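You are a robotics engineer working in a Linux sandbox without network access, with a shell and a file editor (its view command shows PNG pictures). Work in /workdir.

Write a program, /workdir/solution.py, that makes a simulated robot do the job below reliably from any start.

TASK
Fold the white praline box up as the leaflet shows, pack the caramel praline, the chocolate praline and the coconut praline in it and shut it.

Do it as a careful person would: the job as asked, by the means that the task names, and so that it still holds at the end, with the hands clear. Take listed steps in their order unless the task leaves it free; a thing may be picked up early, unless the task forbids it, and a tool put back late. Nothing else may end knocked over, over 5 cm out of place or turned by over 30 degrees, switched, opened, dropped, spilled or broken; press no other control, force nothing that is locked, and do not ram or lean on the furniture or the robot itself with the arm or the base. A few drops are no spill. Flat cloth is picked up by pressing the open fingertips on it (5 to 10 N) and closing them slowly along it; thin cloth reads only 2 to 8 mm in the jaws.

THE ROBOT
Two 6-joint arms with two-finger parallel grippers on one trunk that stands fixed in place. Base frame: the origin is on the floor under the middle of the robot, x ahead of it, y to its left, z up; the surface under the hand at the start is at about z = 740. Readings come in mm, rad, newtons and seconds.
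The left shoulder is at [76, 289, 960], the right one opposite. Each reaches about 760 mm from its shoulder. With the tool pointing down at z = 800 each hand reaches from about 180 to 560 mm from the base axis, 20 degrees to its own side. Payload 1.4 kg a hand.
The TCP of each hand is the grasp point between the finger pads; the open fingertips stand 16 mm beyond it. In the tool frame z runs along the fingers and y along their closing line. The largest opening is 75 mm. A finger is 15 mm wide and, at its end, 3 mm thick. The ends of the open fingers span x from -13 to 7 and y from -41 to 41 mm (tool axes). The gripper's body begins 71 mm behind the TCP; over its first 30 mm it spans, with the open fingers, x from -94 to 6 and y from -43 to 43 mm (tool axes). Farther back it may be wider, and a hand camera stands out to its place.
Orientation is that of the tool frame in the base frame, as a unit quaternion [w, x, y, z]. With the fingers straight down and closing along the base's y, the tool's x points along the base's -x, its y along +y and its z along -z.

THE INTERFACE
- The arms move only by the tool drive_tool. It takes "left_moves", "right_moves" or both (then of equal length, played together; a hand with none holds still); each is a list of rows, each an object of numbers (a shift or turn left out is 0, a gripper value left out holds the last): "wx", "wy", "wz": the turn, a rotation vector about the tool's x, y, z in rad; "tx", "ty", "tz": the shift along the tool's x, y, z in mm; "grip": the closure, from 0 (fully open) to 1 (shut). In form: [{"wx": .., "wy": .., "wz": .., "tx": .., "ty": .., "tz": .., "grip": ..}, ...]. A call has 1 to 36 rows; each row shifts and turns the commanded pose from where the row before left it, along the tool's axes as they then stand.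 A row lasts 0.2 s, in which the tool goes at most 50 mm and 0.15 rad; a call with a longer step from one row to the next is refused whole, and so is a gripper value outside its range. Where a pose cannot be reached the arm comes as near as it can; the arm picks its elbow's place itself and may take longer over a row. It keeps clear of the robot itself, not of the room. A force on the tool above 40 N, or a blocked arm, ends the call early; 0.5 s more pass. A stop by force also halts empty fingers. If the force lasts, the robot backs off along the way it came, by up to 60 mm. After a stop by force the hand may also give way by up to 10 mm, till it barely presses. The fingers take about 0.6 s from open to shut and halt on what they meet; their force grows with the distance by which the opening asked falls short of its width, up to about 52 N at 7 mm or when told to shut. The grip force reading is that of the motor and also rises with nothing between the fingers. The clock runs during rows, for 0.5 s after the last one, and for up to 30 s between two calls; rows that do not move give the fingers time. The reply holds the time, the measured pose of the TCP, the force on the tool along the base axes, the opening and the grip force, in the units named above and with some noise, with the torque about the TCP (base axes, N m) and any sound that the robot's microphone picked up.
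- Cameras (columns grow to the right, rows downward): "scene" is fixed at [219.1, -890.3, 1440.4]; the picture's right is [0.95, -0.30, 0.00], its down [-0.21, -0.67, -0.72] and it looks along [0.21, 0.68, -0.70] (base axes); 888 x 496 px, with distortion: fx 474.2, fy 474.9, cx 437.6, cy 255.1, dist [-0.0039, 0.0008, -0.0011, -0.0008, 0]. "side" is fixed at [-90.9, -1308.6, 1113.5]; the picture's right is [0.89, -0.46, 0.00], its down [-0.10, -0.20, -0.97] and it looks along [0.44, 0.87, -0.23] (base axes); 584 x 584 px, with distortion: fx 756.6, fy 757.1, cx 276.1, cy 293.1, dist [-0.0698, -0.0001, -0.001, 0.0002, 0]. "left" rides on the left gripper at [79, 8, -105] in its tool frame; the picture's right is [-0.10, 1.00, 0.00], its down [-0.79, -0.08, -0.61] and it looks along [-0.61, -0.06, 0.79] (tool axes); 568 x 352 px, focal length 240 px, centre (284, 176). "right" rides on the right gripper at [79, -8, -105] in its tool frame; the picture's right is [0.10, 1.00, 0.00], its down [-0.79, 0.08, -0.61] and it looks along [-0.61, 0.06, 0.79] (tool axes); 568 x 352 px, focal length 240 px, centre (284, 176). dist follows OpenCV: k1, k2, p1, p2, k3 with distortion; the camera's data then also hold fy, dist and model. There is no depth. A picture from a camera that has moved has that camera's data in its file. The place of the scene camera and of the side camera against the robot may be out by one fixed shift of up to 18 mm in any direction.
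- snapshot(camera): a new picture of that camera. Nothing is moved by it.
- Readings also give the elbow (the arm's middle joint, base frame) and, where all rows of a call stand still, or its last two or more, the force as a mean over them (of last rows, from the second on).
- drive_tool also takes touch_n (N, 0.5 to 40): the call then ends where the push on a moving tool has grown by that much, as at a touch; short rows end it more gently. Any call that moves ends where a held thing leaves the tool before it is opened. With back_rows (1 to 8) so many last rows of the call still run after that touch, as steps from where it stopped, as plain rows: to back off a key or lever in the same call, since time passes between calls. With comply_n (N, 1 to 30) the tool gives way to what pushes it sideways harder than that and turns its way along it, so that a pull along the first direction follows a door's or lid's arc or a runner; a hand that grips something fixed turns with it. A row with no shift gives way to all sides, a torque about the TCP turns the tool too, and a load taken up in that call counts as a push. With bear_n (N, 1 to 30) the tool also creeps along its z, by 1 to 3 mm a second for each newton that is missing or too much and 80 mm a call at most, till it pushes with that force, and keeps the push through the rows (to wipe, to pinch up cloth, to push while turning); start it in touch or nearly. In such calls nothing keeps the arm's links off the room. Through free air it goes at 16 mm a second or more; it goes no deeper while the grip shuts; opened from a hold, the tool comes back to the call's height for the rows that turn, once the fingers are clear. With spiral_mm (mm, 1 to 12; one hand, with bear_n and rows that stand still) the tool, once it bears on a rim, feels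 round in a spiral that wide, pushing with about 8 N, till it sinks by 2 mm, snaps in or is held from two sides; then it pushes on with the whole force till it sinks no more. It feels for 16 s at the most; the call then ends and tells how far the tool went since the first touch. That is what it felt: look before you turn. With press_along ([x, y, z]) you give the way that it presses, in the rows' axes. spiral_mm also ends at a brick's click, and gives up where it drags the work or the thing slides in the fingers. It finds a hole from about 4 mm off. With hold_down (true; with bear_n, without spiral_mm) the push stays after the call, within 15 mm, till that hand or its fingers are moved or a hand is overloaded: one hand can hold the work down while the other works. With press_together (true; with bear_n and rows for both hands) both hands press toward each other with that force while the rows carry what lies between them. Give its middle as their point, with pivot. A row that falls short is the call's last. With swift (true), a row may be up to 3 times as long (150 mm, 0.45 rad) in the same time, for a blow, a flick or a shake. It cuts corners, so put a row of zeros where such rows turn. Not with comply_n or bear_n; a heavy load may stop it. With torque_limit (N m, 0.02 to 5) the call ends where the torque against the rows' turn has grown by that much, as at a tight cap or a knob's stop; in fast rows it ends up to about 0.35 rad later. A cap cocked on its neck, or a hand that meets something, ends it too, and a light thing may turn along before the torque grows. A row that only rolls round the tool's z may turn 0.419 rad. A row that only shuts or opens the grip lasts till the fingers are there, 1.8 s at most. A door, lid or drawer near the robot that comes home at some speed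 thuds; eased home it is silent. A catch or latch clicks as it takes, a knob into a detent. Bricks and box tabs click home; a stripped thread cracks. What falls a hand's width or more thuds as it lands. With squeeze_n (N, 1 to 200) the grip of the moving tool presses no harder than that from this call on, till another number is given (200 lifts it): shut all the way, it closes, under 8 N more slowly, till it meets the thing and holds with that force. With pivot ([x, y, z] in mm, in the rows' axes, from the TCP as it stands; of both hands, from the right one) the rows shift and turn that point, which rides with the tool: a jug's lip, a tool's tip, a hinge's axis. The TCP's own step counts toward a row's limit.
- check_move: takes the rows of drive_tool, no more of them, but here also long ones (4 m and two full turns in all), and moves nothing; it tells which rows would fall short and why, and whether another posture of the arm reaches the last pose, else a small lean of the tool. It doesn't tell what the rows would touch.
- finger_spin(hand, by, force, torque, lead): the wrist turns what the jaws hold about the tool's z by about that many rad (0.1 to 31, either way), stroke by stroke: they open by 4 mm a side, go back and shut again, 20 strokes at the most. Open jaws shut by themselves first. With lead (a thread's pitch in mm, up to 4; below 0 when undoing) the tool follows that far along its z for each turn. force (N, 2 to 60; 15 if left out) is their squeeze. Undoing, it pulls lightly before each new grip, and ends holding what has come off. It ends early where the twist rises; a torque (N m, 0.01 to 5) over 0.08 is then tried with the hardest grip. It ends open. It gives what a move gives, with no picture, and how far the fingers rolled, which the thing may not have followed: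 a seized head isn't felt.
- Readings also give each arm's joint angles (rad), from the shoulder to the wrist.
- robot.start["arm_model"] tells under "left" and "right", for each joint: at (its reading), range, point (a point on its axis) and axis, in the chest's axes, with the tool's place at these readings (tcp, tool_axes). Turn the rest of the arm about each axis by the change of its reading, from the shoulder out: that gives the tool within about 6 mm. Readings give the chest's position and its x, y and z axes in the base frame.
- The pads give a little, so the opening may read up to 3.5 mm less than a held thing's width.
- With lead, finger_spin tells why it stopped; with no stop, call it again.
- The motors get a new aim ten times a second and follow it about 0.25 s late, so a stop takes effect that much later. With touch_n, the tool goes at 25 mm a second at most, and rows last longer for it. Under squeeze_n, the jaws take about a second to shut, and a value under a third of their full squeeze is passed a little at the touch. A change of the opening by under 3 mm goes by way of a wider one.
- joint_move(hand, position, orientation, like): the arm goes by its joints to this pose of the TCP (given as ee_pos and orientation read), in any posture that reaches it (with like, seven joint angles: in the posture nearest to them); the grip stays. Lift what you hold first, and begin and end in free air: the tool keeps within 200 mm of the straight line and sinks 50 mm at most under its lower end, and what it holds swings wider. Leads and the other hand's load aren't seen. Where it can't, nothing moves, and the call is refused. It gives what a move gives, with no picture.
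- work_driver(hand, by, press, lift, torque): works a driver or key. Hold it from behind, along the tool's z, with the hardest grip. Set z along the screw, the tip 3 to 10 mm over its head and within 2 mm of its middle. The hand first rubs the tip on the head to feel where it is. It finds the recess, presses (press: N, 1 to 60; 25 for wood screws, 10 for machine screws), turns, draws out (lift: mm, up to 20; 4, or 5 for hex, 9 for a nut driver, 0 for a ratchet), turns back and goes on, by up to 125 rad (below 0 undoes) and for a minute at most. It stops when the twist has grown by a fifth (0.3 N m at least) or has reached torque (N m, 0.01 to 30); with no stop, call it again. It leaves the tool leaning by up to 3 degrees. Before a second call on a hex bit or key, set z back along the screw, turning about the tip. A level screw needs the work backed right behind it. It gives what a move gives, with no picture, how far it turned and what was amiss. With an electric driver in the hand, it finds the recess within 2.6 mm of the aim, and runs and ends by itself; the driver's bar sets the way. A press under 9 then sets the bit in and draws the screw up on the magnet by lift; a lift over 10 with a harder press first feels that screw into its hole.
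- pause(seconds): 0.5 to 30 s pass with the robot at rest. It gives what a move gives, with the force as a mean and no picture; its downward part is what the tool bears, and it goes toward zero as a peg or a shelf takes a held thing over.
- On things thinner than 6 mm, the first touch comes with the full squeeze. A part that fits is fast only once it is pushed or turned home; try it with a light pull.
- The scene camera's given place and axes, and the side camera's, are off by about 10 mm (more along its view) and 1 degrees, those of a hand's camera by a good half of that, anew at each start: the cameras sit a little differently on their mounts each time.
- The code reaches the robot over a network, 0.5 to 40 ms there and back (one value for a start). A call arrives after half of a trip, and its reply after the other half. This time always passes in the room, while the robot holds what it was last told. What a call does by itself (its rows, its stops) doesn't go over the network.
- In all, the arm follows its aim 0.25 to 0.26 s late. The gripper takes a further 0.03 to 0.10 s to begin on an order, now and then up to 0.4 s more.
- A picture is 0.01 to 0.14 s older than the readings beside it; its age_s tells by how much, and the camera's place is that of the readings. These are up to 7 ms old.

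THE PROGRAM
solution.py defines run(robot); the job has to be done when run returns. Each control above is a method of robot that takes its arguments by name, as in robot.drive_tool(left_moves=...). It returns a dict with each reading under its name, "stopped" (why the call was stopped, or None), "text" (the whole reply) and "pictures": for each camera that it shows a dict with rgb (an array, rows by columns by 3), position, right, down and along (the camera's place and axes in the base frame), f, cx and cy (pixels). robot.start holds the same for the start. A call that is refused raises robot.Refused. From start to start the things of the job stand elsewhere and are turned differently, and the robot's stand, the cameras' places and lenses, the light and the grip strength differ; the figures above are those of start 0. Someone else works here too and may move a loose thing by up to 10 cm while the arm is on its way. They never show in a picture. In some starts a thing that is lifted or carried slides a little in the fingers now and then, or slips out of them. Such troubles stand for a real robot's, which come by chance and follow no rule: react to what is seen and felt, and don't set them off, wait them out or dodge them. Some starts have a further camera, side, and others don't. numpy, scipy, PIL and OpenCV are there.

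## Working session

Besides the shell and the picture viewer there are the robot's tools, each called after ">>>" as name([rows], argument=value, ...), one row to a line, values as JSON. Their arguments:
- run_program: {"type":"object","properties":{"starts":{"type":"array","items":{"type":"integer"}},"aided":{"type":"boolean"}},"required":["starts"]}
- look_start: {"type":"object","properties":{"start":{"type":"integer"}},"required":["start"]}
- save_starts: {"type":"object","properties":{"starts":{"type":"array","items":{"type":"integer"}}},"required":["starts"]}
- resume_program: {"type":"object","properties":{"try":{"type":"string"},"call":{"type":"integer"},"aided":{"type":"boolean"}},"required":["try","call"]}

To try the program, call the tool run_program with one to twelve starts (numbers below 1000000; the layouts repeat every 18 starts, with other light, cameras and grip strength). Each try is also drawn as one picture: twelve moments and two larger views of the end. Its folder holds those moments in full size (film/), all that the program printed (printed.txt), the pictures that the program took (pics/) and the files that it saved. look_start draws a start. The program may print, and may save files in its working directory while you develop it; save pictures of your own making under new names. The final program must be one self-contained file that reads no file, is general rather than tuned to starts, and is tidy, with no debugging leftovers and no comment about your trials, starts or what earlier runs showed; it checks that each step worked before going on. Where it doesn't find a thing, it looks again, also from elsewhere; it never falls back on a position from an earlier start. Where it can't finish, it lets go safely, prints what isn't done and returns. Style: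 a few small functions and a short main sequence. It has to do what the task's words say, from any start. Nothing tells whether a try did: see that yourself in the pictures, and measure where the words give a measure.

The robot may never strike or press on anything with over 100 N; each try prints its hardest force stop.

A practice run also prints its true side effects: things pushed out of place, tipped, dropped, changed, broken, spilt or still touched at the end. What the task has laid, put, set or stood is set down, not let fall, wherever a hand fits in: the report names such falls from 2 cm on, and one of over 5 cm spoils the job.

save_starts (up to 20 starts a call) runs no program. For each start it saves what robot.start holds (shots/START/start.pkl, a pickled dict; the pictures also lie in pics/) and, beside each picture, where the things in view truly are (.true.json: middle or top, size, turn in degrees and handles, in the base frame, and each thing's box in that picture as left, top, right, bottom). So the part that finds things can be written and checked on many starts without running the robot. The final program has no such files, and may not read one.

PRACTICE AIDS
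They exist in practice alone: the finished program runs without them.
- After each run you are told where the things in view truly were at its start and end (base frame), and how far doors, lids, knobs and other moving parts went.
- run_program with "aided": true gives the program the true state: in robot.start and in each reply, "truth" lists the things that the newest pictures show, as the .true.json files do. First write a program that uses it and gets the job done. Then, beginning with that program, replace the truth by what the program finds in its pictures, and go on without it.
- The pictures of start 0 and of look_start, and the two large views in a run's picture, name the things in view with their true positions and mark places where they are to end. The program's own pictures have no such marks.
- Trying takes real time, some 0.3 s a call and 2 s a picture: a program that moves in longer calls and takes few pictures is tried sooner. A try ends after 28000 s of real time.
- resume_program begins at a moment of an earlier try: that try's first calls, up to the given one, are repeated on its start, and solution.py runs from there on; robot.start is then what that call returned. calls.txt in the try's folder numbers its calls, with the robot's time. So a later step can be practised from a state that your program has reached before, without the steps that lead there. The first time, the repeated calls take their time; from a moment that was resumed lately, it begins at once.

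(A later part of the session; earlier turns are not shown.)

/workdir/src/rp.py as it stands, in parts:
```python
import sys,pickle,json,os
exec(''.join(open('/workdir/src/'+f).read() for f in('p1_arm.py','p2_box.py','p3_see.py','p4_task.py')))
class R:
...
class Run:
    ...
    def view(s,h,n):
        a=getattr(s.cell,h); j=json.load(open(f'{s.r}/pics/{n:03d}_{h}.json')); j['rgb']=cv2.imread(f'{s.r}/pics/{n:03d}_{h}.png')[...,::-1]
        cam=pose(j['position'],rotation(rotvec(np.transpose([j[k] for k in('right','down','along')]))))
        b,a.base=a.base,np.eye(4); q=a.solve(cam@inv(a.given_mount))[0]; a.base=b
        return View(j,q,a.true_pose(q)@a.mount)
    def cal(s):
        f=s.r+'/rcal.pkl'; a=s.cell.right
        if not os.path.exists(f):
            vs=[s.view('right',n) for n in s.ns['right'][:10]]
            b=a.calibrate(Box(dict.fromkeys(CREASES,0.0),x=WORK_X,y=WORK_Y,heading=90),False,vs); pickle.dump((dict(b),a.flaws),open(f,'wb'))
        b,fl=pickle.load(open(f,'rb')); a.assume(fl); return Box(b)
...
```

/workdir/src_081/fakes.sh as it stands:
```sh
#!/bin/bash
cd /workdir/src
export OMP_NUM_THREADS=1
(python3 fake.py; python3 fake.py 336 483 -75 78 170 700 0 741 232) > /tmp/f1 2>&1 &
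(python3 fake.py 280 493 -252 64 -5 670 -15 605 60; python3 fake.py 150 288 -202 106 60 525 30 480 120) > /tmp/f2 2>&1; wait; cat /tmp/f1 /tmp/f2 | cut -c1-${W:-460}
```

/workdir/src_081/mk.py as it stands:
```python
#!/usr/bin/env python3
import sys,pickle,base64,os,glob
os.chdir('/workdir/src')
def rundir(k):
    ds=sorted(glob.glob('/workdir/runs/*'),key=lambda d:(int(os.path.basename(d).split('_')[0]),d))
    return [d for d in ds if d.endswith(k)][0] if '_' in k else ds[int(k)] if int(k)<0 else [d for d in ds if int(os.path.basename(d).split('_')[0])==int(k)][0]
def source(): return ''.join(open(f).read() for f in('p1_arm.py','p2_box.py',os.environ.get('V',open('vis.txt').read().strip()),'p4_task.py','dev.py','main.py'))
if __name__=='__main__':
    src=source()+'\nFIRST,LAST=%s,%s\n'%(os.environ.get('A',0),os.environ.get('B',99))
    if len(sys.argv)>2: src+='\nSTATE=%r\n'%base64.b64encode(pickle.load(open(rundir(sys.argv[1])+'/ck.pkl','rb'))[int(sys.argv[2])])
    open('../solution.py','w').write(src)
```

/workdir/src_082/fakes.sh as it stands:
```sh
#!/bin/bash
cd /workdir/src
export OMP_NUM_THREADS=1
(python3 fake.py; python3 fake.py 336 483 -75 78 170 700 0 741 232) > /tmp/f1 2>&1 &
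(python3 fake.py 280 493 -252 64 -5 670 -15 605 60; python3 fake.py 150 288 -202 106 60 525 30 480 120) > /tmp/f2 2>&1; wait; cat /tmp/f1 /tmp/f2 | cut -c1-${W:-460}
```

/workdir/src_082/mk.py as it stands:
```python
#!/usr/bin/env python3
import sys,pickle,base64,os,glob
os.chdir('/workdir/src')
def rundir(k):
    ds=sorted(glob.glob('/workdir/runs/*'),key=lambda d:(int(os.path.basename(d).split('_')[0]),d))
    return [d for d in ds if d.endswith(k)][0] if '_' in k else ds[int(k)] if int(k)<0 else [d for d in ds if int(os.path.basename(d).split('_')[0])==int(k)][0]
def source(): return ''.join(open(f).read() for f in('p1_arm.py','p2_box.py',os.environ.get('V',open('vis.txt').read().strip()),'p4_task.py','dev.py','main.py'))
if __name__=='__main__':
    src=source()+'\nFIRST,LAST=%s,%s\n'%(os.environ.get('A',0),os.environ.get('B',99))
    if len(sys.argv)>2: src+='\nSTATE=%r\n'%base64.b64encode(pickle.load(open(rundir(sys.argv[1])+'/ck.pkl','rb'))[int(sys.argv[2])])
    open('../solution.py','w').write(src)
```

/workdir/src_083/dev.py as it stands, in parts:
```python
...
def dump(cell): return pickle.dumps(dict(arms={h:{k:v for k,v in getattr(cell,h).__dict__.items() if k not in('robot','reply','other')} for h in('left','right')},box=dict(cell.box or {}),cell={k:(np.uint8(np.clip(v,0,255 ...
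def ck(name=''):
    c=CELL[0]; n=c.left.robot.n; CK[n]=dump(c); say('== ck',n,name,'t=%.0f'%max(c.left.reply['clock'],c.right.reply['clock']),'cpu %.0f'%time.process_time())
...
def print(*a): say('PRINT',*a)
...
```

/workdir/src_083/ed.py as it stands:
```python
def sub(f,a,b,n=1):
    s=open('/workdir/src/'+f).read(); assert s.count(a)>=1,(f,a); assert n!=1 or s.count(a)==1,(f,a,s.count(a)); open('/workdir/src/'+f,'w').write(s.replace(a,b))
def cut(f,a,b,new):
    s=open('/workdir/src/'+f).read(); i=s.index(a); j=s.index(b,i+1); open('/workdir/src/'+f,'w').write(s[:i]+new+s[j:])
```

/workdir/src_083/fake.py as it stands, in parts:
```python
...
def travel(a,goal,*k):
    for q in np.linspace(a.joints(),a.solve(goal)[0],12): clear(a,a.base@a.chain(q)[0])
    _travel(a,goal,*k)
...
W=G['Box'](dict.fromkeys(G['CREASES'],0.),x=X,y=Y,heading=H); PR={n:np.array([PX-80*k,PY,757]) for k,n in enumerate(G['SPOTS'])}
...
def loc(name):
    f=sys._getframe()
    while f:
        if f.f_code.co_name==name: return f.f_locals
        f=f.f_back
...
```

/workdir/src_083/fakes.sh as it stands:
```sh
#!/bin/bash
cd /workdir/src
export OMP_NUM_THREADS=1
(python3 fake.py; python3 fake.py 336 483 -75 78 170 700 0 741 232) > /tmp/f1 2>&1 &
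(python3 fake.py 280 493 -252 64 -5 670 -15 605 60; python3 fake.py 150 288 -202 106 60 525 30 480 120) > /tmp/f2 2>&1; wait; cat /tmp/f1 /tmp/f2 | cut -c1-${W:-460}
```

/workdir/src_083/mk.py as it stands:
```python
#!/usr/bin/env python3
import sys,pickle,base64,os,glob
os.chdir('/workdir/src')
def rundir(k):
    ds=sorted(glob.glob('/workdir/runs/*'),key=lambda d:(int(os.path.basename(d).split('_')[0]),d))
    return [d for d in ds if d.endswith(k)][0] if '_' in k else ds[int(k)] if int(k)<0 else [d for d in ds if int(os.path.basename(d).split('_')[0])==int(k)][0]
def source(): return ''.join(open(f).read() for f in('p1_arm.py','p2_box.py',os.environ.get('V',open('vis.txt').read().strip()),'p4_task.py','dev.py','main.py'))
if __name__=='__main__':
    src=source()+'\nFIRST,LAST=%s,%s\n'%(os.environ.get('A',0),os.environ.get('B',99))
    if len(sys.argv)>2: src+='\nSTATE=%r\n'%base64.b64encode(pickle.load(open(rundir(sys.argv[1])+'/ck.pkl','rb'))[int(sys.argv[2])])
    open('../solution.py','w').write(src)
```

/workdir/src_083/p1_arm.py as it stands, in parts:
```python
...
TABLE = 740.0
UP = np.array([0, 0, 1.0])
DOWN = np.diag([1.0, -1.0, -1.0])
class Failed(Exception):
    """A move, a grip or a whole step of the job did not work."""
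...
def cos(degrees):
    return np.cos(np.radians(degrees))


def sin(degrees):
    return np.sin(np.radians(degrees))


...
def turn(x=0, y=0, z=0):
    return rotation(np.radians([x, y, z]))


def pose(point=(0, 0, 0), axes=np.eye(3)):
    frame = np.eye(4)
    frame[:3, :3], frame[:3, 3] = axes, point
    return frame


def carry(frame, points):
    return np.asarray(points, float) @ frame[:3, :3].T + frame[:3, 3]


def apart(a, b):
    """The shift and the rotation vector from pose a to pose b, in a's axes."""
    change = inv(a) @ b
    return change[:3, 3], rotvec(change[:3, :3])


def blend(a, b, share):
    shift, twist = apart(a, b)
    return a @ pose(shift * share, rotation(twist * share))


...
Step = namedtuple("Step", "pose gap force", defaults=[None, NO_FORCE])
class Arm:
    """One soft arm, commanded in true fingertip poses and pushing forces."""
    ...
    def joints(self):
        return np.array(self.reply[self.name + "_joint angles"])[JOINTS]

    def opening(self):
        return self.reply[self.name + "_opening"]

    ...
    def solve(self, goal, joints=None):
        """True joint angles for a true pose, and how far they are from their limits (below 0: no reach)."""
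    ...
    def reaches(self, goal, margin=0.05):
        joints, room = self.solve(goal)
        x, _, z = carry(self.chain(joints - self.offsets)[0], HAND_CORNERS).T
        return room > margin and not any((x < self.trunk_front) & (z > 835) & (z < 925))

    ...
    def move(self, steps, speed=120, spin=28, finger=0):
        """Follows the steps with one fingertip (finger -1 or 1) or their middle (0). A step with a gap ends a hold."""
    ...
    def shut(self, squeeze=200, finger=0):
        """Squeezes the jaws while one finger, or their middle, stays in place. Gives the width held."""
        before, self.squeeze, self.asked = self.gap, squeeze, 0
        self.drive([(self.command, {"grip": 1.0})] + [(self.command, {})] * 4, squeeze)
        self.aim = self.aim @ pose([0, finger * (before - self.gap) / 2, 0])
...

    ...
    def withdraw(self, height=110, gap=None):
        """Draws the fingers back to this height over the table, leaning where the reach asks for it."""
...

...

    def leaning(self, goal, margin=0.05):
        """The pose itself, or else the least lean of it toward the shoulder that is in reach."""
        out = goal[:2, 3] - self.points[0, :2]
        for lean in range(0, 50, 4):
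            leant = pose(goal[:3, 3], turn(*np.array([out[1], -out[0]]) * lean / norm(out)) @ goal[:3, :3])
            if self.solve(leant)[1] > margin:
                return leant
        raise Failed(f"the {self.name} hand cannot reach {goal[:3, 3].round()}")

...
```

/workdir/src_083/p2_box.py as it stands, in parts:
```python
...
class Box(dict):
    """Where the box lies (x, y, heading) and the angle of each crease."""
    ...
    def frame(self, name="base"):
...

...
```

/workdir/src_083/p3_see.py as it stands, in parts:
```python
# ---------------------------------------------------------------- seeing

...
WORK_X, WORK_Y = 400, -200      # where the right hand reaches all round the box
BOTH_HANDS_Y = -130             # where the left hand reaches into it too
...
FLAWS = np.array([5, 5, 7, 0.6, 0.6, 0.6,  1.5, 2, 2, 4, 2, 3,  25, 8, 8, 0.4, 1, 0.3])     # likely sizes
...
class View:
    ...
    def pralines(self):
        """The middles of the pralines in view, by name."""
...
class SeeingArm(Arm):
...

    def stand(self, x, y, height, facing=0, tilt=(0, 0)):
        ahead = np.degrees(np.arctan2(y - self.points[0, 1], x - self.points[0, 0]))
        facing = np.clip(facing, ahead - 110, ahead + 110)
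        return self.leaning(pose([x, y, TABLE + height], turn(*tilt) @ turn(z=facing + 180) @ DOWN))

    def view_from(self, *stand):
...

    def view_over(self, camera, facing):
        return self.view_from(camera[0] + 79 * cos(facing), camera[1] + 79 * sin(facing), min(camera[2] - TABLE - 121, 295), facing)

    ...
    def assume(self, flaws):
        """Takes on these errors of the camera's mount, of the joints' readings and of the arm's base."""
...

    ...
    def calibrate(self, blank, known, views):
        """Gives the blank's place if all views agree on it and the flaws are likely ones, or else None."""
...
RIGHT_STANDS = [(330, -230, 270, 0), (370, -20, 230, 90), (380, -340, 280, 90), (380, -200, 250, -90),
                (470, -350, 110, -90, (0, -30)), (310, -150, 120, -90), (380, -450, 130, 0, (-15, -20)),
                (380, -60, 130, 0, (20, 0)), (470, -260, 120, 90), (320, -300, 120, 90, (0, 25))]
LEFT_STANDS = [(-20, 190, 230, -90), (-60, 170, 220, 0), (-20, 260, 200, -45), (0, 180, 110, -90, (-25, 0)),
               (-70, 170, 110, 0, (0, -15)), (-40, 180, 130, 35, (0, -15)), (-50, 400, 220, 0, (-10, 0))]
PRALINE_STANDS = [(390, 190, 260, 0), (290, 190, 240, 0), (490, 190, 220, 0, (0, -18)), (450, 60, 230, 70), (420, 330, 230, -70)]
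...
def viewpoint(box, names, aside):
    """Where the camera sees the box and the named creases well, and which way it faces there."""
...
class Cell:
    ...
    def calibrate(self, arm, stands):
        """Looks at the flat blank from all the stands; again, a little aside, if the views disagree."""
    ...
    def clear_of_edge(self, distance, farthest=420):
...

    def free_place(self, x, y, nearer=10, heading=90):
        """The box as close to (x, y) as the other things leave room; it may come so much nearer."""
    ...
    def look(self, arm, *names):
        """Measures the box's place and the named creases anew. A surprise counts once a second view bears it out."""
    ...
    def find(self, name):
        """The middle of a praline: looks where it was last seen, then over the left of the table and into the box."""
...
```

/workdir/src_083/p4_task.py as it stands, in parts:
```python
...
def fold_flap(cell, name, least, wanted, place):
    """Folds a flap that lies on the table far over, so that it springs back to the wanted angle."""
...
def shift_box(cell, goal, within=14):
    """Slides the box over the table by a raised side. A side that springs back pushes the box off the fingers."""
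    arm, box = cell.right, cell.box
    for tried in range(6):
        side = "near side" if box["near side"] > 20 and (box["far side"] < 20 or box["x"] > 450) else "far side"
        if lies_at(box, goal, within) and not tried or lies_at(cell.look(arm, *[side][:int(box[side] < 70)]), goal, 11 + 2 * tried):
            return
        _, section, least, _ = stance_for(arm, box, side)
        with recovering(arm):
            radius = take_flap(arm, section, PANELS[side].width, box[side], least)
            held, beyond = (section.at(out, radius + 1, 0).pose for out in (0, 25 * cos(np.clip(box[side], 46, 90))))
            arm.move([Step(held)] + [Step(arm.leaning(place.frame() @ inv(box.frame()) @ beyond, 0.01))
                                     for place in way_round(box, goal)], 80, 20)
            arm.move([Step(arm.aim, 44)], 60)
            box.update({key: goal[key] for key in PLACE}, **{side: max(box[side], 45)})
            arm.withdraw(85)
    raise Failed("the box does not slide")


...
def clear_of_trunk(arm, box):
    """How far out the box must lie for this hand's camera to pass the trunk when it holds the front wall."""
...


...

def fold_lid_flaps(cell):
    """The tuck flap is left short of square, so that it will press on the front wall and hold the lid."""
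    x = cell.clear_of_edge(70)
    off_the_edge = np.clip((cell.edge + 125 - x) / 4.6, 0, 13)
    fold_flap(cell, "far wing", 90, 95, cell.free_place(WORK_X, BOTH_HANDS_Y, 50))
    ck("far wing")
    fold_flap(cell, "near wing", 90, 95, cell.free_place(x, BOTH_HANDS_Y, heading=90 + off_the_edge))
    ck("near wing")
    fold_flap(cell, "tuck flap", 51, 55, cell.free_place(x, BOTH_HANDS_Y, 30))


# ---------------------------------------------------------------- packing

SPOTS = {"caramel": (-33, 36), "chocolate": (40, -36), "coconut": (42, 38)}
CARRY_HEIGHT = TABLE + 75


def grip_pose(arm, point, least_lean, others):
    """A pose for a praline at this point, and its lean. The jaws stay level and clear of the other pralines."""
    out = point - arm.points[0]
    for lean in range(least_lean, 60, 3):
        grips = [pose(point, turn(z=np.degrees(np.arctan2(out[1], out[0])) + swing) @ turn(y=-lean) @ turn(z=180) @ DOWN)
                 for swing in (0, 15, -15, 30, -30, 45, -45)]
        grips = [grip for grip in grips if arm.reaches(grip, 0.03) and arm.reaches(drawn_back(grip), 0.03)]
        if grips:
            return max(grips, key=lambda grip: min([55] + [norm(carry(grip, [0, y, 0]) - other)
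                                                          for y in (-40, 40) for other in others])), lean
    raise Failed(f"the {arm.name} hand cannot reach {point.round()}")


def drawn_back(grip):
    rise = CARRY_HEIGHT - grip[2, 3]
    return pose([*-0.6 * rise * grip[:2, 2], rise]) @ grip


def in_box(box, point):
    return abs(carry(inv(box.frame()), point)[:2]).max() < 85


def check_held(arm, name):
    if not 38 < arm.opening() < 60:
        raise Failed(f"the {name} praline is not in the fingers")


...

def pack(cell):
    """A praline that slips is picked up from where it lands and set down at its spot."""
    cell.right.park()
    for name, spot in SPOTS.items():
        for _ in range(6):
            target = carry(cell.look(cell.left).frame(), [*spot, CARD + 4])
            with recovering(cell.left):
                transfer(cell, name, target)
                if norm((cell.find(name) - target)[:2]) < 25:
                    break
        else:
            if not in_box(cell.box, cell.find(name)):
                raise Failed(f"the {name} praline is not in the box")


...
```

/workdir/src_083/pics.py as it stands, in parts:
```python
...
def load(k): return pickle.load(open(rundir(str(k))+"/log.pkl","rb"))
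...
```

```bash
cd /workdir; for r in runs/077_start[06] runs/078_* runs/079_start{9,10,11} runs/080_start{3,4,8} runs/08[12]_*; do echo -n "${r#runs/} "; grep -h "^FREE" $r/out.txt | awk 'NR==1{printf "edge %s: ",$4} {printf "%s>%s ",substr($2,1,3),$6}'; echo; done; cat src/fake.py | head -70
```

```text
077_start0 edge 280.0: 395>395,-225 400>400,-225 400>400,-225 400>400,-185 400>400,-130 400>400,-130 400>400,-130 
077_start6 edge 236.0: 395>400,-220 400>405,-220 400>400,-220 400>400,-185 400>400,-130 400>400,-130 400>400,-130 
078_start1 edge 188.0: 395>395,-200 400>400,-200 400>400,-200 400>400,-130 400>400,-130 400>400,-130 400>400,-130 
078_start2 edge 150.0: 395>375,-200 400>400,-200 400>400,-200 400>390,-130 400>390,-130 400>400,-130 400>400,-130 
078_start5 edge 208.0: 395>395,-205 400>400,-205 400>400,-205 400>400,-165 400>400,-130 400>400,-130 400>400,-130 
078_start7 edge 180.0: 395>395,-200 400>400,-200 400>400,-200 400>400,-130 400>400,-130 400>400,-130 400>400,-130 
079_start9 edge 220.0: 395>395,-200 400>400,-200 400>400,-200 400>400,-155 400>400,-130 400>400,-130 400>400,-130 
079_start10 edge 260.0: 395>390,-215 400>390,-215 400>390,-215 400>385,-175 400>400,-130 400>400,-130 400>400,-130 
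079_start11 edge 332.0: 395>395,-200 440>440,-200 417>417,-200 412>412,-130 400>400,-130 437>437,-130 412>412,-130 
080_start3 edge 150.0: 395>370,-215 400>395,-200 400>395,-200 400>400,-160 400>400,-130 400>400,-130 400>400,-130 
080_start4 edge 332.0: 395>395,-200 440>440,-200 417>417,-200 402>402,-160 400>400,-130 402>402,-130 402>402,-130 
080_start8 edge 276.0: 395>395,-200 400>400,-200 400>400,-200 400>400,-160 400>400,-130 400>400,-130 400>400,-130 
081_start13 edge 232.0: 395>395,-200 400>400,-200 400>400,-200 400>400,-160 400>400,-130 400>400,-130 400>400,-130 
081_start14 edge 268.0: 395>395,-200 400>400,-200 400>400,-200 400>400,-160 400>400,-130 400>400,-130 400>400,-130 
081_start15 edge 172.0: 395>395,-200 400>400,-200 400>400,-200 400>400,-160 400>400,-130 400>400,-130 400>400,-130 
081_start16 edge 200.0: 395>395,-200 400>400,-200 400>400,-200 400>400,-160 400>400,-130 400>400,-130 400>400,-130 
082_start17 edge 228.0: 395>395,-245 400>405,-240 400>405,-240 400>400,-205 400>400,-140 400>400,-140 400>400,-140 
082_start20 edge 150.0: 395>375,-200 406>401,-200 406>401,-200 406>391,-160 400>390,-130 406>406,-130 406>406,-130 
082_start30 edge 264.0: 395>395,-200 400>400,-200 400>400,-200 400>400,-160 400>400,-130 400>400,-130 400>400,-130 
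082_start5 edge 208.0: 395>395,-205 400>400,-205 400>400,-205 400>400,-175 400>400,-130 400>400,-130 400>400,-130 
# dry run: perfect arm, scripted truth
import traceback,sys,pickle,os,numpy as np
G={}; exec(compile(open('/workdir/solution.py').read(),'solution.py','exec'),G); globals().update({k:G[k] for k in('pose','rotation','Arm','FINGERTIP','Rotation')})
st=pickle.load(open('/workdir/shots/13/start.pkl','rb'))
from scipy.spatial.distance import cdist
def grid(x,y,z): return [[a,b,c] for a in np.linspace(*x) for b in np.linspace(*y) for c in np.linspace(*z)]
HAND=np.array(grid((-94,6,8),(-47,47,7),(-87,-120,3))+[[-44+36*np.cos(t),36*np.sin(t),z] for t in np.arange(0,6.28,.52) for z in range(-130,-281,-20)]+grid((58,102,4),(-28,28,4),(-103,-150,4))+grid((-45,6,4),(-40,40,5),(-45,-45,1))+grid((-68,6,5),(-42,42,5),(-66,-66,1))+grid((0,0,1),(-25,25,3),(0,0,1)))
def clear(a,T):
    if np.linalg.norm(T[:3,3]-a.other.aim[:3,3])>400: return
    D=cdist(G['carry'](T,HAND),G['carry'](a.other.aim,HAND)); i,j=np.unravel_index(D.argmin(),D.shape)
    k='/'.join([f.name[:9] for f in traceback.extract_stack() if 'solution' in f.filename and f.name!='move'][3:][-3:])
    k+=(loc('twist_ear') or {}).get('name','')
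    if D.min()<CL.get(k,[100 if 'lift_lid' in k else 45])[0]: CL[k]=(round(D.min()),k,a.name[0],G['f3'](HAND[i]),G['f3'](HAND[j]))
_order,_travel=Arm.order,Arm.travel
def order(a,q,*k): clear(a,a.base@a.chain(q)[0]); return _order(a,q,*k)
def travel(a,goal,*k):
    for q in np.linspace(a.joints(),a.solve(goal)[0],12): clear(a,a.base@a.chain(q)[0])
    _travel(a,goal,*k)
Arm.order,Arm.travel=order,travel
CL={}
class Fake:
    Refused=RuntimeError
    def __init__(s):
        s.start=st; s.r=dict(st,text='',stopped=None); s.r.pop('pictures'); s.A={h:Arm(s,h) for h in('left','right')}; s.t=0
        if G['STATE']:
            S=pickle.loads(G['base64'].b64decode(G['STATE']))
            for h,a in s.A.items(): s.set(h,S['arms'][h]['command'])
            s.start=dict(s.r)
    def set(s,h,C):
        a=s.A[h]; a.command=C; q,m=a.solve(C,np.array(s.r[h+'_joint angles'])[G['JOINTS']])
        if m<0: q,m=a.solve(C)
        if m<0: G['say']('CMD out of reach',h,C[:3,3].round(),np.degrees(q).round())
        else: s.r[h+'_joint angles']=list(np.insert(q,2,0))
    def drive_tool(s,**k):
        import traceback; fn=[f.name for f in traceback.extract_stack()]
        for h,a in s.A.items():
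            for r in k.get(h+'_moves',[]):
                t=[r.get(a,0) for a in('tx','ty','tz')]; w=[r.get(a,0) for a in('wx','wy','wz')]; assert np.linalg.norm(t)<=50 and np.linalg.norm(w)<=.15
                s.set(h,a.command@np.linalg.inv(FINGERTIP)@pose(t,rotation(w))@FINGERTIP); s.r['clock']+=.2
                if 'grip' in r: s.r[h+'_opening']=max(75*(1-r['grip']),48 if 'prise' in fn or 'transfer' in fn else 10 if 'press_home' in fn or 'roll_down' in fn else 3)
        s.r['clock']+=.5; script(); return dict(s.r,text='click click' if 'press_home' in fn and loc('press_home').get('squeeze')==10 else '')
    def joint_move(s,hand,position,orientation,like):
        s.r[hand+'_joint angles']=like; s.set(hand,pose(position,Rotation.from_quat(np.roll(orientation,-1)).as_matrix())@FINGERTIP); s.r['clock']+=2.5; return dict(s.r)
    def pause(s,seconds): s.r['clock']+=seconds; return dict(s.r)
    def snapshot(s,camera): return dict(pictures=st['pictures'])
# args: edge, x, y, heading, board's near y, leaflet x, left base shift, praline x y
EDGE,X,Y,H,BY,LX,SH,PX,PY=[float(a) for a in sys.argv[1:]]+[250,430,-100,70,150,700,0,420,250][len(sys.argv)-1:]
W=G['Box'](dict.fromkeys(G['CREASES'],0.),x=X,y=Y,heading=H); PR={n:np.array([PX-80*k,PY,757]) for k,n in enumerate(G['SPOTS'])}
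if G['STATE']: W.update(pickle.loads(G['base64'].b64decode(G['STATE']))['box'])
def loc(name):
    f=sys._getframe()
    while f:
        if f.f_code.co_name==name: return f.f_locals
        f=f.f_back
def script():
    for n in('shift_box',):
        if loc(n) and not loc('look') and 'held' in loc(n): W[loc(n)['side']]=max(W[loc(n)['side']],52); W.update({k:loc(n)['goal'][k] for k in G['PLACE']})
    n=(loc('fold_flap') or {}).get('name','inner wall')
    if loc('prise'): W[n]=loc('prise')['angle']+16
    if loc('bend_flap'): W[n]=0.6*(90+loc('bend_flap')['roll'])-2
    if loc('press_over'): W[n]=93
    if loc('twist_ear'): W[loc('twist_ear')['name']]=87
    if loc('lift_front'): W.update({'front wall':15})
    if loc('press_home'): W.update({'front wall':90,'wall top':90,'inner wall':90})
    if loc('transfer') and 'speed' in loc('transfer'): PR[loc('transfer')['name']]=loc('transfer')['target']
    if loc('lift_lid'): W.update({'back wall':26,'lid':5})
    if loc('tuck_in'): W.update({'back wall':90,'lid':90})
def cal(a,*k):
    if a.name=='left': a.base=pose([SH,0,0])
    return G['Box'](W)
```

```bash
cd /workdir/src; export OMP_NUM_THREADS=1; python3 - <<'E'
from ed import *
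cut('p4_task.py','def fold_lid_flaps','# ------','''def fold_lid_flaps(cell):
    """The far wing comes last, since the hand reaches across it for the tuck flap.

    That flap is left short of square, so that it will press on the front wall and hold the lid.
    """
    x = cell.clear_of_edge(70)
    off_the_edge = np.clip((cell.edge + 125 - x) / 4.6, 0, 13)
    fold_flap(cell, "near wing", 90, 95, cell.free_place(x, BOTH_HANDS_Y, heading=90 + off_the_edge))
    ck("near wing")
    place = cell.free_place(WORK_X, BOTH_HANDS_Y, 30)
    fold_flap(cell, "tuck flap", 51, 55, place)
    ck("tuck flap")
    fold_flap(cell, "far wing", 90, 95, place)
    ck("far wing")


''')
sub('p4_task.py','if arm.reaches(grip, 0.03) and arm.reaches(drawn_back(grip), 0.03)]','if all(arm.reaches(step.pose, 0.03) for step in way_down(grip))]')
cut('p4_task.py','def drawn_back','def in_box','''def way_down(grip):
    """The steps from carrying height down to a grip."""
    rise = CARRY_HEIGHT - grip[2, 3]
    return [Step(pose(shift) @ grip) for shift in ([*-0.6 * rise * grip[:2, 2], rise], 20 * UP, 0 * UP)]


''')
cut('p4_task.py','def check_held','def pack','''def move_holding(arm, steps, speed):
    if not 38 < arm.opening() < 60:
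        raise Failed("the praline is not in the fingers")
    arm.move(steps, speed)


def set_down(arm, place):
    above, close, there = way_down(place)
    move_holding(arm, [above], 150)
    move_holding(arm, [close, there], 60)
    arm.move([Step(place, force=-2 * UP)])
    arm.move([Step(place, 66), close, above], 70)


def transfer(cell, name, target):
    """Picks a praline up and sets it down at the target, or back where it was if the hand cannot get there.

    A steeply leaning hand sees too little for a last look.
    """
    arm, point = cell.left, cell.find(name)
    others = [other for key, other in cell.pralines.items() if key != name]
    low = np.r_[point[:2], target[2] if in_box(cell.box, point) else point[2] - 3.5]
    grip, lean = grip_pose(arm, low, grip_pose(arm, target, 0, others)[1], others)
    place, _ = grip_pose(arm, target, min(lean, 24), others)
    above, close, there = way_down(grip)
    arm.travel(above.pose, 75)
    if lean < 28 and norm(arm.view().pralines().get(name, point) - point) > 12:
        raise Failed(f"the {name} praline has been moved")
    arm.move([close, there, Step(grip, 60)], 70)
    arm.shut(12)
    move_holding(arm, [close, above], 70)
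    try:
        set_down(arm, place)
    except Failed:
        arm.withdraw(75)
        set_down(arm, grip)
        raise
    cell.pralines[name] = target
    arm.withdraw(120)


''')
sub('p4_task.py','for tried in range(6):\n        side','for tried in range(8):\n        side')
sub('p3_see.py','''        return self.view_from(camera[0] + 79 * cos(facing), camera[1] + 79 * sin(facing), min(camera[2] - TABLE - 121, 295), facing)''','''        """Looks from about this place of the camera, but not with the arm stretched, since it creeps then."""
        x, y, height = np.minimum(camera - (TABLE + 121) * UP, [510, np.inf, 295])
        return self.view_from(x + 79 * cos(facing), y + 79 * sin(facing), height, facing)''')
sub('fake.py',"if loc('transfer') and 'speed' in loc('transfer')","if loc('set_down')")
E
cat > t16.py <<'E'
from rp import *
r=Run('085_start311'); b=r.cal(); b.update({'x':402.2,'y':-205.8,'heading':88.2,'near side':45})
a=r.cell.left; vs=[r.view('left',n) for n in r.ns['left'][:7]]; print(bool(a.calibrate(b,True,vs)),(a.flaws*FLAWS).round(1),clear_of_trunk(a,b))
pickle.dump(a.flaws,open(r.r+'/lcal.pkl','wb'))
for x,y in((400,-130),(415,-145),(430,-160)):
  c=Box(b,x=x,y=y,heading=90)
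  for n,s in SPOTS.items():
    t=carry(c.frame(),[*s,7]); g,l=grip_pose(a,t,0,[]); W=[s.pose for s in way_down(g)]
    print(x,y,n,l,[round(a.solve(blend(p,q,k))[1],2) for p,q in zip(W,W[1:]) for k in(0,.5,1)],np.degrees(a.solve(W[1])[0]).round())
R_=r.cell.right
for n in('far side','far wing'):
    cam,f=viewpoint(Box(b,y=-200 if 'side' in n else -130),[n],(0,0,0)); x,y,h=np.minimum(cam-(TABLE+121)*UP,[510,np.inf,295]); print(n,np.degrees(R_.solve(R_.stand(x+79*cos(f),y+79*sin(f),h,f))[0]).round())
E
python3 t16.py; ./mk.py;  W=400 ./fakes.sh
```

```text
True [ -2.4  -4.1  -6.1   0.1   0.2   0.2  -0.3  -1.3  -0.7   0.1  -0.3  -2.8
 -26.6  -6.3  -2.5   1.   -0.1   0. ] 400.0
400 -130 caramel 18 [np.float64(0.37), np.float64(0.35), np.float64(0.29), np.float64(0.29), np.float64(0.32), np.float64(0.34)] [54. 73. 31. 57. 89. -2.]
400 -130 chocolate 18 [np.float64(0.5), np.float64(0.48), np.float64(0.44), np.float64(0.44), np.float64(0.46), np.float64(0.48)] [44. 69. 40. 53. 89. -2.]
400 -130 coconut 3 [np.float64(0.05), np.float64(0.2), np.float64(0.28), np.float64(0.28), np.float64(0.32), np.float64(0.35)] [ 52.  72.  33.  72.  87. -45.]
415 -145 caramel 24 [np.float64(0.55), np.float64(0.5), np.float64(0.42), np.float64(0.42), np.float64(0.44), np.float64(0.46)] [54. 70. 39. 47. 88. -2.]
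415 -145 chocolate 21 [np.float64(0.42), np.float64(0.37), np.float64(0.29), np.float64(0.29), np.float64(0.32), np.float64(0.34)] [44. 74. 31. 54. 88. -2.]
415 -145 coconut 9 [np.float64(0.12), np.float64(0.2), np.float64(0.23), np.float64(0.23), np.float64(0.27), np.float64(0.29)] [49. 75. 27. 68. 89. -3.]
430 -160 caramel 27 [np.float64(0.47), np.float64(0.39), np.float64(0.26), np.float64(0.26), np.float64(0.29), np.float64(0.31)] [53. 75. 29. 48. 88. -2.]
430 -160 chocolate 27 [np.float64(0.58), np.float64(0.51), np.float64(0.42), np.float64(0.42), np.float64(0.43), np.float64(0.45)] [44. 71. 38. 43. 88. -2.]
430 -160 coconut 15 [np.float64(0.41), np.float64(0.41), np.float64(0.38), np.float64(0.38), np.float64(0.4), np.float64(0.42)] [49. 71. 36. 58. 89. -2.]
far side [ 29.  52.  32.  84.  90. -59.]
far wing [-16.  44.  48.  85.  90.  76.]
BEND 11 48;BEND 12 48;BEND 10 48;BEND 18 45;BEND 11 7;BEND 10 48;== ck 648 end t=1065 cpu 12;clearance [(8, 'twist_earfar front ear', 'r', '102,-28,-103', '-94,47,-87'), (36, 'twist_earnear front ear', 'r', '-94,-47,-87', '-94,-47,-87'), (31, 'press_hom/held_down/approach', 'r', '6,-42,-66', '-94,-16,-87'), (31, 'held_down/approach/travel', 'r', '6,-42,-66', '-94,-16,-87'), (27, 'press_hom/held_do
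BEND 11 48;BEND 10 39;BEND 10 48;BEND 15 39;BEND 11 7;BEND 10 48;== ck 702 end t=1143 cpu 20;clearance [(9, 'twist_earfar front ear', 'r', '102,28,-103', '-94,47,-87'), (36, 'twist_earnear front ear', 'r', '-94,-47,-87', '-94,-47,-87'), (31, 'press_hom/held_down/approach', 'r', '6,-42,-66', '-94,-16,-87'), (31, 'held_down/approach/travel', 'r', '6,-42,-66', '-94,-16,-87'), (27, 'press_hom/held_dow
BEND 11 48;BEND 12 48;BEND 17 45;BEND 10 7;BEND 10 48;== ck 648 end t=1061 cpu 15;clearance [(9, 'twist_earfar front ear', 'r', '102,28,-103', '-94,47,-87'), (36, 'twist_earnear front ear', 'r', '-94,-47,-87', '-94,-47,-87'), (31, 'press_hom/held_down/approach', 'r', '6,-42,-66', '-94,-16,-87'), (31, 'held_down/approach/travel', 'r', '6,-42,-66', '-94,-16,-87'), (27, 'press_hom/held_down', 'r', '1
BEND 10 48;BEND 18 42;BEND 10 48;BEND 16 42;BEND 13 7;BEND 10 48;== ck 678 end t=1097 cpu 15;clearance [(9, 'twist_earfar front ear', 'r', '102,28,-103', '-94,47,-87'), (36, 'twist_earnear front ear', 'r', '-94,-47,-87', '-94,-47,-87'), (31, 'press_hom/held_down/approach', 'r', '6,-42,-66', '-94,-16,-87'), (31, 'held_down/approach/travel', 'r', '6,-42,-66', '-94,-16,-87'), (27, 'press_hom/held_dow
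```

```bash
cd /workdir/src; export OMP_NUM_THREADS=1; python3 - <<'E'
from ed import *
sub('p1_arm.py','''    def leaning(self, goal, margin=0.05):
        """The pose itself, or else the least lean of it toward the shoulder that is in reach."""''','''    def leaning(self, goal, margin=0.05, elbow=0):
        """The pose itself, or else the least lean of it toward the shoulder that is in reach with the elbow so bent."""''')
sub('p1_arm.py','''            if self.solve(leant)[1] > margin:
''','''            joints, room = self.solve(leant)
            if room > margin and np.degrees(joints[2]) > elbow:
''')
sub('p3_see.py','''        """Looks from about this place of the camera, but not with the arm stretched, since it creeps then."""
''','')
sub('p3_see.py','''tilt=(0, 0)):
        ahead''','''tilt=(0, 0)):
        """The hand's pose for a picture. The elbow stays bent, since a stretched arm comes to rest late."""
        ahead''')
sub('p3_see.py','turn(z=facing + 180) @ DOWN))','turn(z=facing + 180) @ DOWN), elbow=42)')
E
cat > t16.py <<'E'
from rp import *
r=Run('085_start311'); b=r.cal(); b.update({'x':402.2,'y':-205.8,'heading':88.2,'near side':45})
L,R_=r.cell.left,r.cell.right; L.assume(pickle.load(open(r.r+'/lcal.pkl','rb')))
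def f(a,s):
    p=a.stand(*s); l=Arm.leaning; Arm.leaning=lambda a,g,elbow:l(a,g); o=a.stand(*s); Arm.leaning=l
    return '%.0f/%.0f'%(np.degrees(norm(apart(p,o)[1])),np.degrees(a.solve(p)[0][2]))
print([f(R_,s) for s in RIGHT_STANDS]); print([f(L,(b['x']+x,b['y']+y,*k)) for x,y,*k in LEFT_STANDS]); print([f(L,s) for s in PRALINE_STANDS+[(375,-90,230),(350,-165,170),(520,50,170)]])
for a,n in((R_,'far side'),(R_,'far wing'),(R_,'far front ear'),(R_,'lid'),(L,'front wall')):
    cam,fa=viewpoint(Box(b,y=-200 if 'side' in n else -150),[n],(0,0,0)); x,y,h=np.minimum(cam-(TABLE+121)*UP,[510,np.inf,295]); print(n,f(a,(x+79*cos(fa),y+79*sin(fa),h,fa)))
for n in(741,744,747,757,760,763,775,778,781,784,795,798,801,804,807,810,813,816,819,829,832,835,847):
    print(n,{k[:3]:v.round().tolist() for k,v in r.view('left',n).pralines().items()})
E
python3 t16.py
```

```text
['0/79', '0/48', '0/82', '0/84', '0/122', '0/121', '0/119', '0/90', '0/81', '0/100']
['4/54', '0/43', '0/49', '0/73', '0/78', '0/80', '0/81']
['0/64', '0/89', '0/53', '0/47', '0/71', '4/50', '4/44', '0/43']
far side 4/49
far wing 0/44
far front ear 0/44
lid 0/87
front wall 4/52
741 {'coc': [403.0, 74.0, 757.0]}
744 {'car': [280.0, 172.0, 757.0], 'coc': [402.0, 70.0, 757.0], 'cho': [341.0, 121.0, 757.0]}
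747 {'car': [280.0, 174.0, 757.0], 'coc': [402.0, 73.0, 757.0], 'cho': [341.0, 122.0, 757.0]}
757 {'car': [362.0, -157.0, 757.0], 'coc': [404.0, 72.0, 757.0]}
760 {'car': [361.0, -149.0, 757.0], 'cho': [343.0, 124.0, 757.0]}
763 {'car': [362.0, -151.0, 757.0]}
775 {'car': [366.0, -170.0, 757.0]}
778 {'car': [366.0, -168.0, 757.0], 'coc': [405.0, 72.0, 757.0]}
781 {'car': [366.0, -162.0, 757.0], 'coc': [404.0, 73.0, 757.0], 'cho': [343.0, 124.0, 757.0]}
784 {'car': [362.0, -155.0, 757.0], 'coc': [403.0, 72.0, 757.0], 'cho': [342.0, 123.0, 757.0]}
795 {'car': [365.0, -170.0, 757.0], 'coc': [403.0, 70.0, 757.0], 'cho': [423.0, -88.0, 757.0]}
798 {'car': [366.0, -163.0, 757.0], 'coc': [404.0, 73.0, 757.0]}
801 {'car': [366.0, -161.0, 757.0], 'coc': [403.0, 74.0, 757.0]}
804 {'coc': [403.0, 72.0, 757.0], 'car': [364.0, -164.0, 757.0]}
807 {}
810 {'coc': [403.0, 73.0, 757.0]}
813 {'coc': [403.0, 78.0, 757.0]}
816 {'coc': [404.0, 73.0, 757.0], 'car': [368.0, -168.0, 757.0], 'cho': [425.0, -85.0, 757.0]}
819 {'car': [371.0, -158.0, 757.0], 'cho': [426.0, -79.0, 757.0]}
829 {'car': [365.0, -170.0, 757.0], 'coc': [402.0, 70.0, 757.0], 'cho': [426.0, -91.0, 757.0]}
832 {'coc': [404.0, 73.0, 757.0], 'car': [368.0, -166.0, 757.0], 'cho': [428.0, -89.0, 757.0]}
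835 {'car': [368.0, -161.0, 757.0], 'cho': [427.0, -85.0, 757.0]}
847 {'coc': [407.0, 74.0, 757.0], 'cho': [434.0, -93.0, 757.0]}
```

```bash
cd /workdir/src; ./mk.py; W=110 ./fakes.sh
```

```text
BEND 11 48;BEND 12 48;BEND 10 48;BEND 18 45;BEND 11 7;BEND 10 48;== ck 648 end t=1065 cpu 13;clearance [(8, 't
BEND 11 48;BEND 10 39;BEND 10 48;BEND 15 39;BEND 11 7;BEND 10 48;== ck 702 end t=1143 cpu 22;clearance [(9, 't
BEND 11 48;BEND 12 48;BEND 17 45;BEND 10 7;BEND 10 48;== ck 648 end t=1061 cpu 17;clearance [(9, 'twist_earfar
BEND 10 48;BEND 18 42;BEND 10 48;BEND 16 42;BEND 13 7;BEND 10 48;== ck 678 end t=1097 cpu 16;clearance [(9, 't
```

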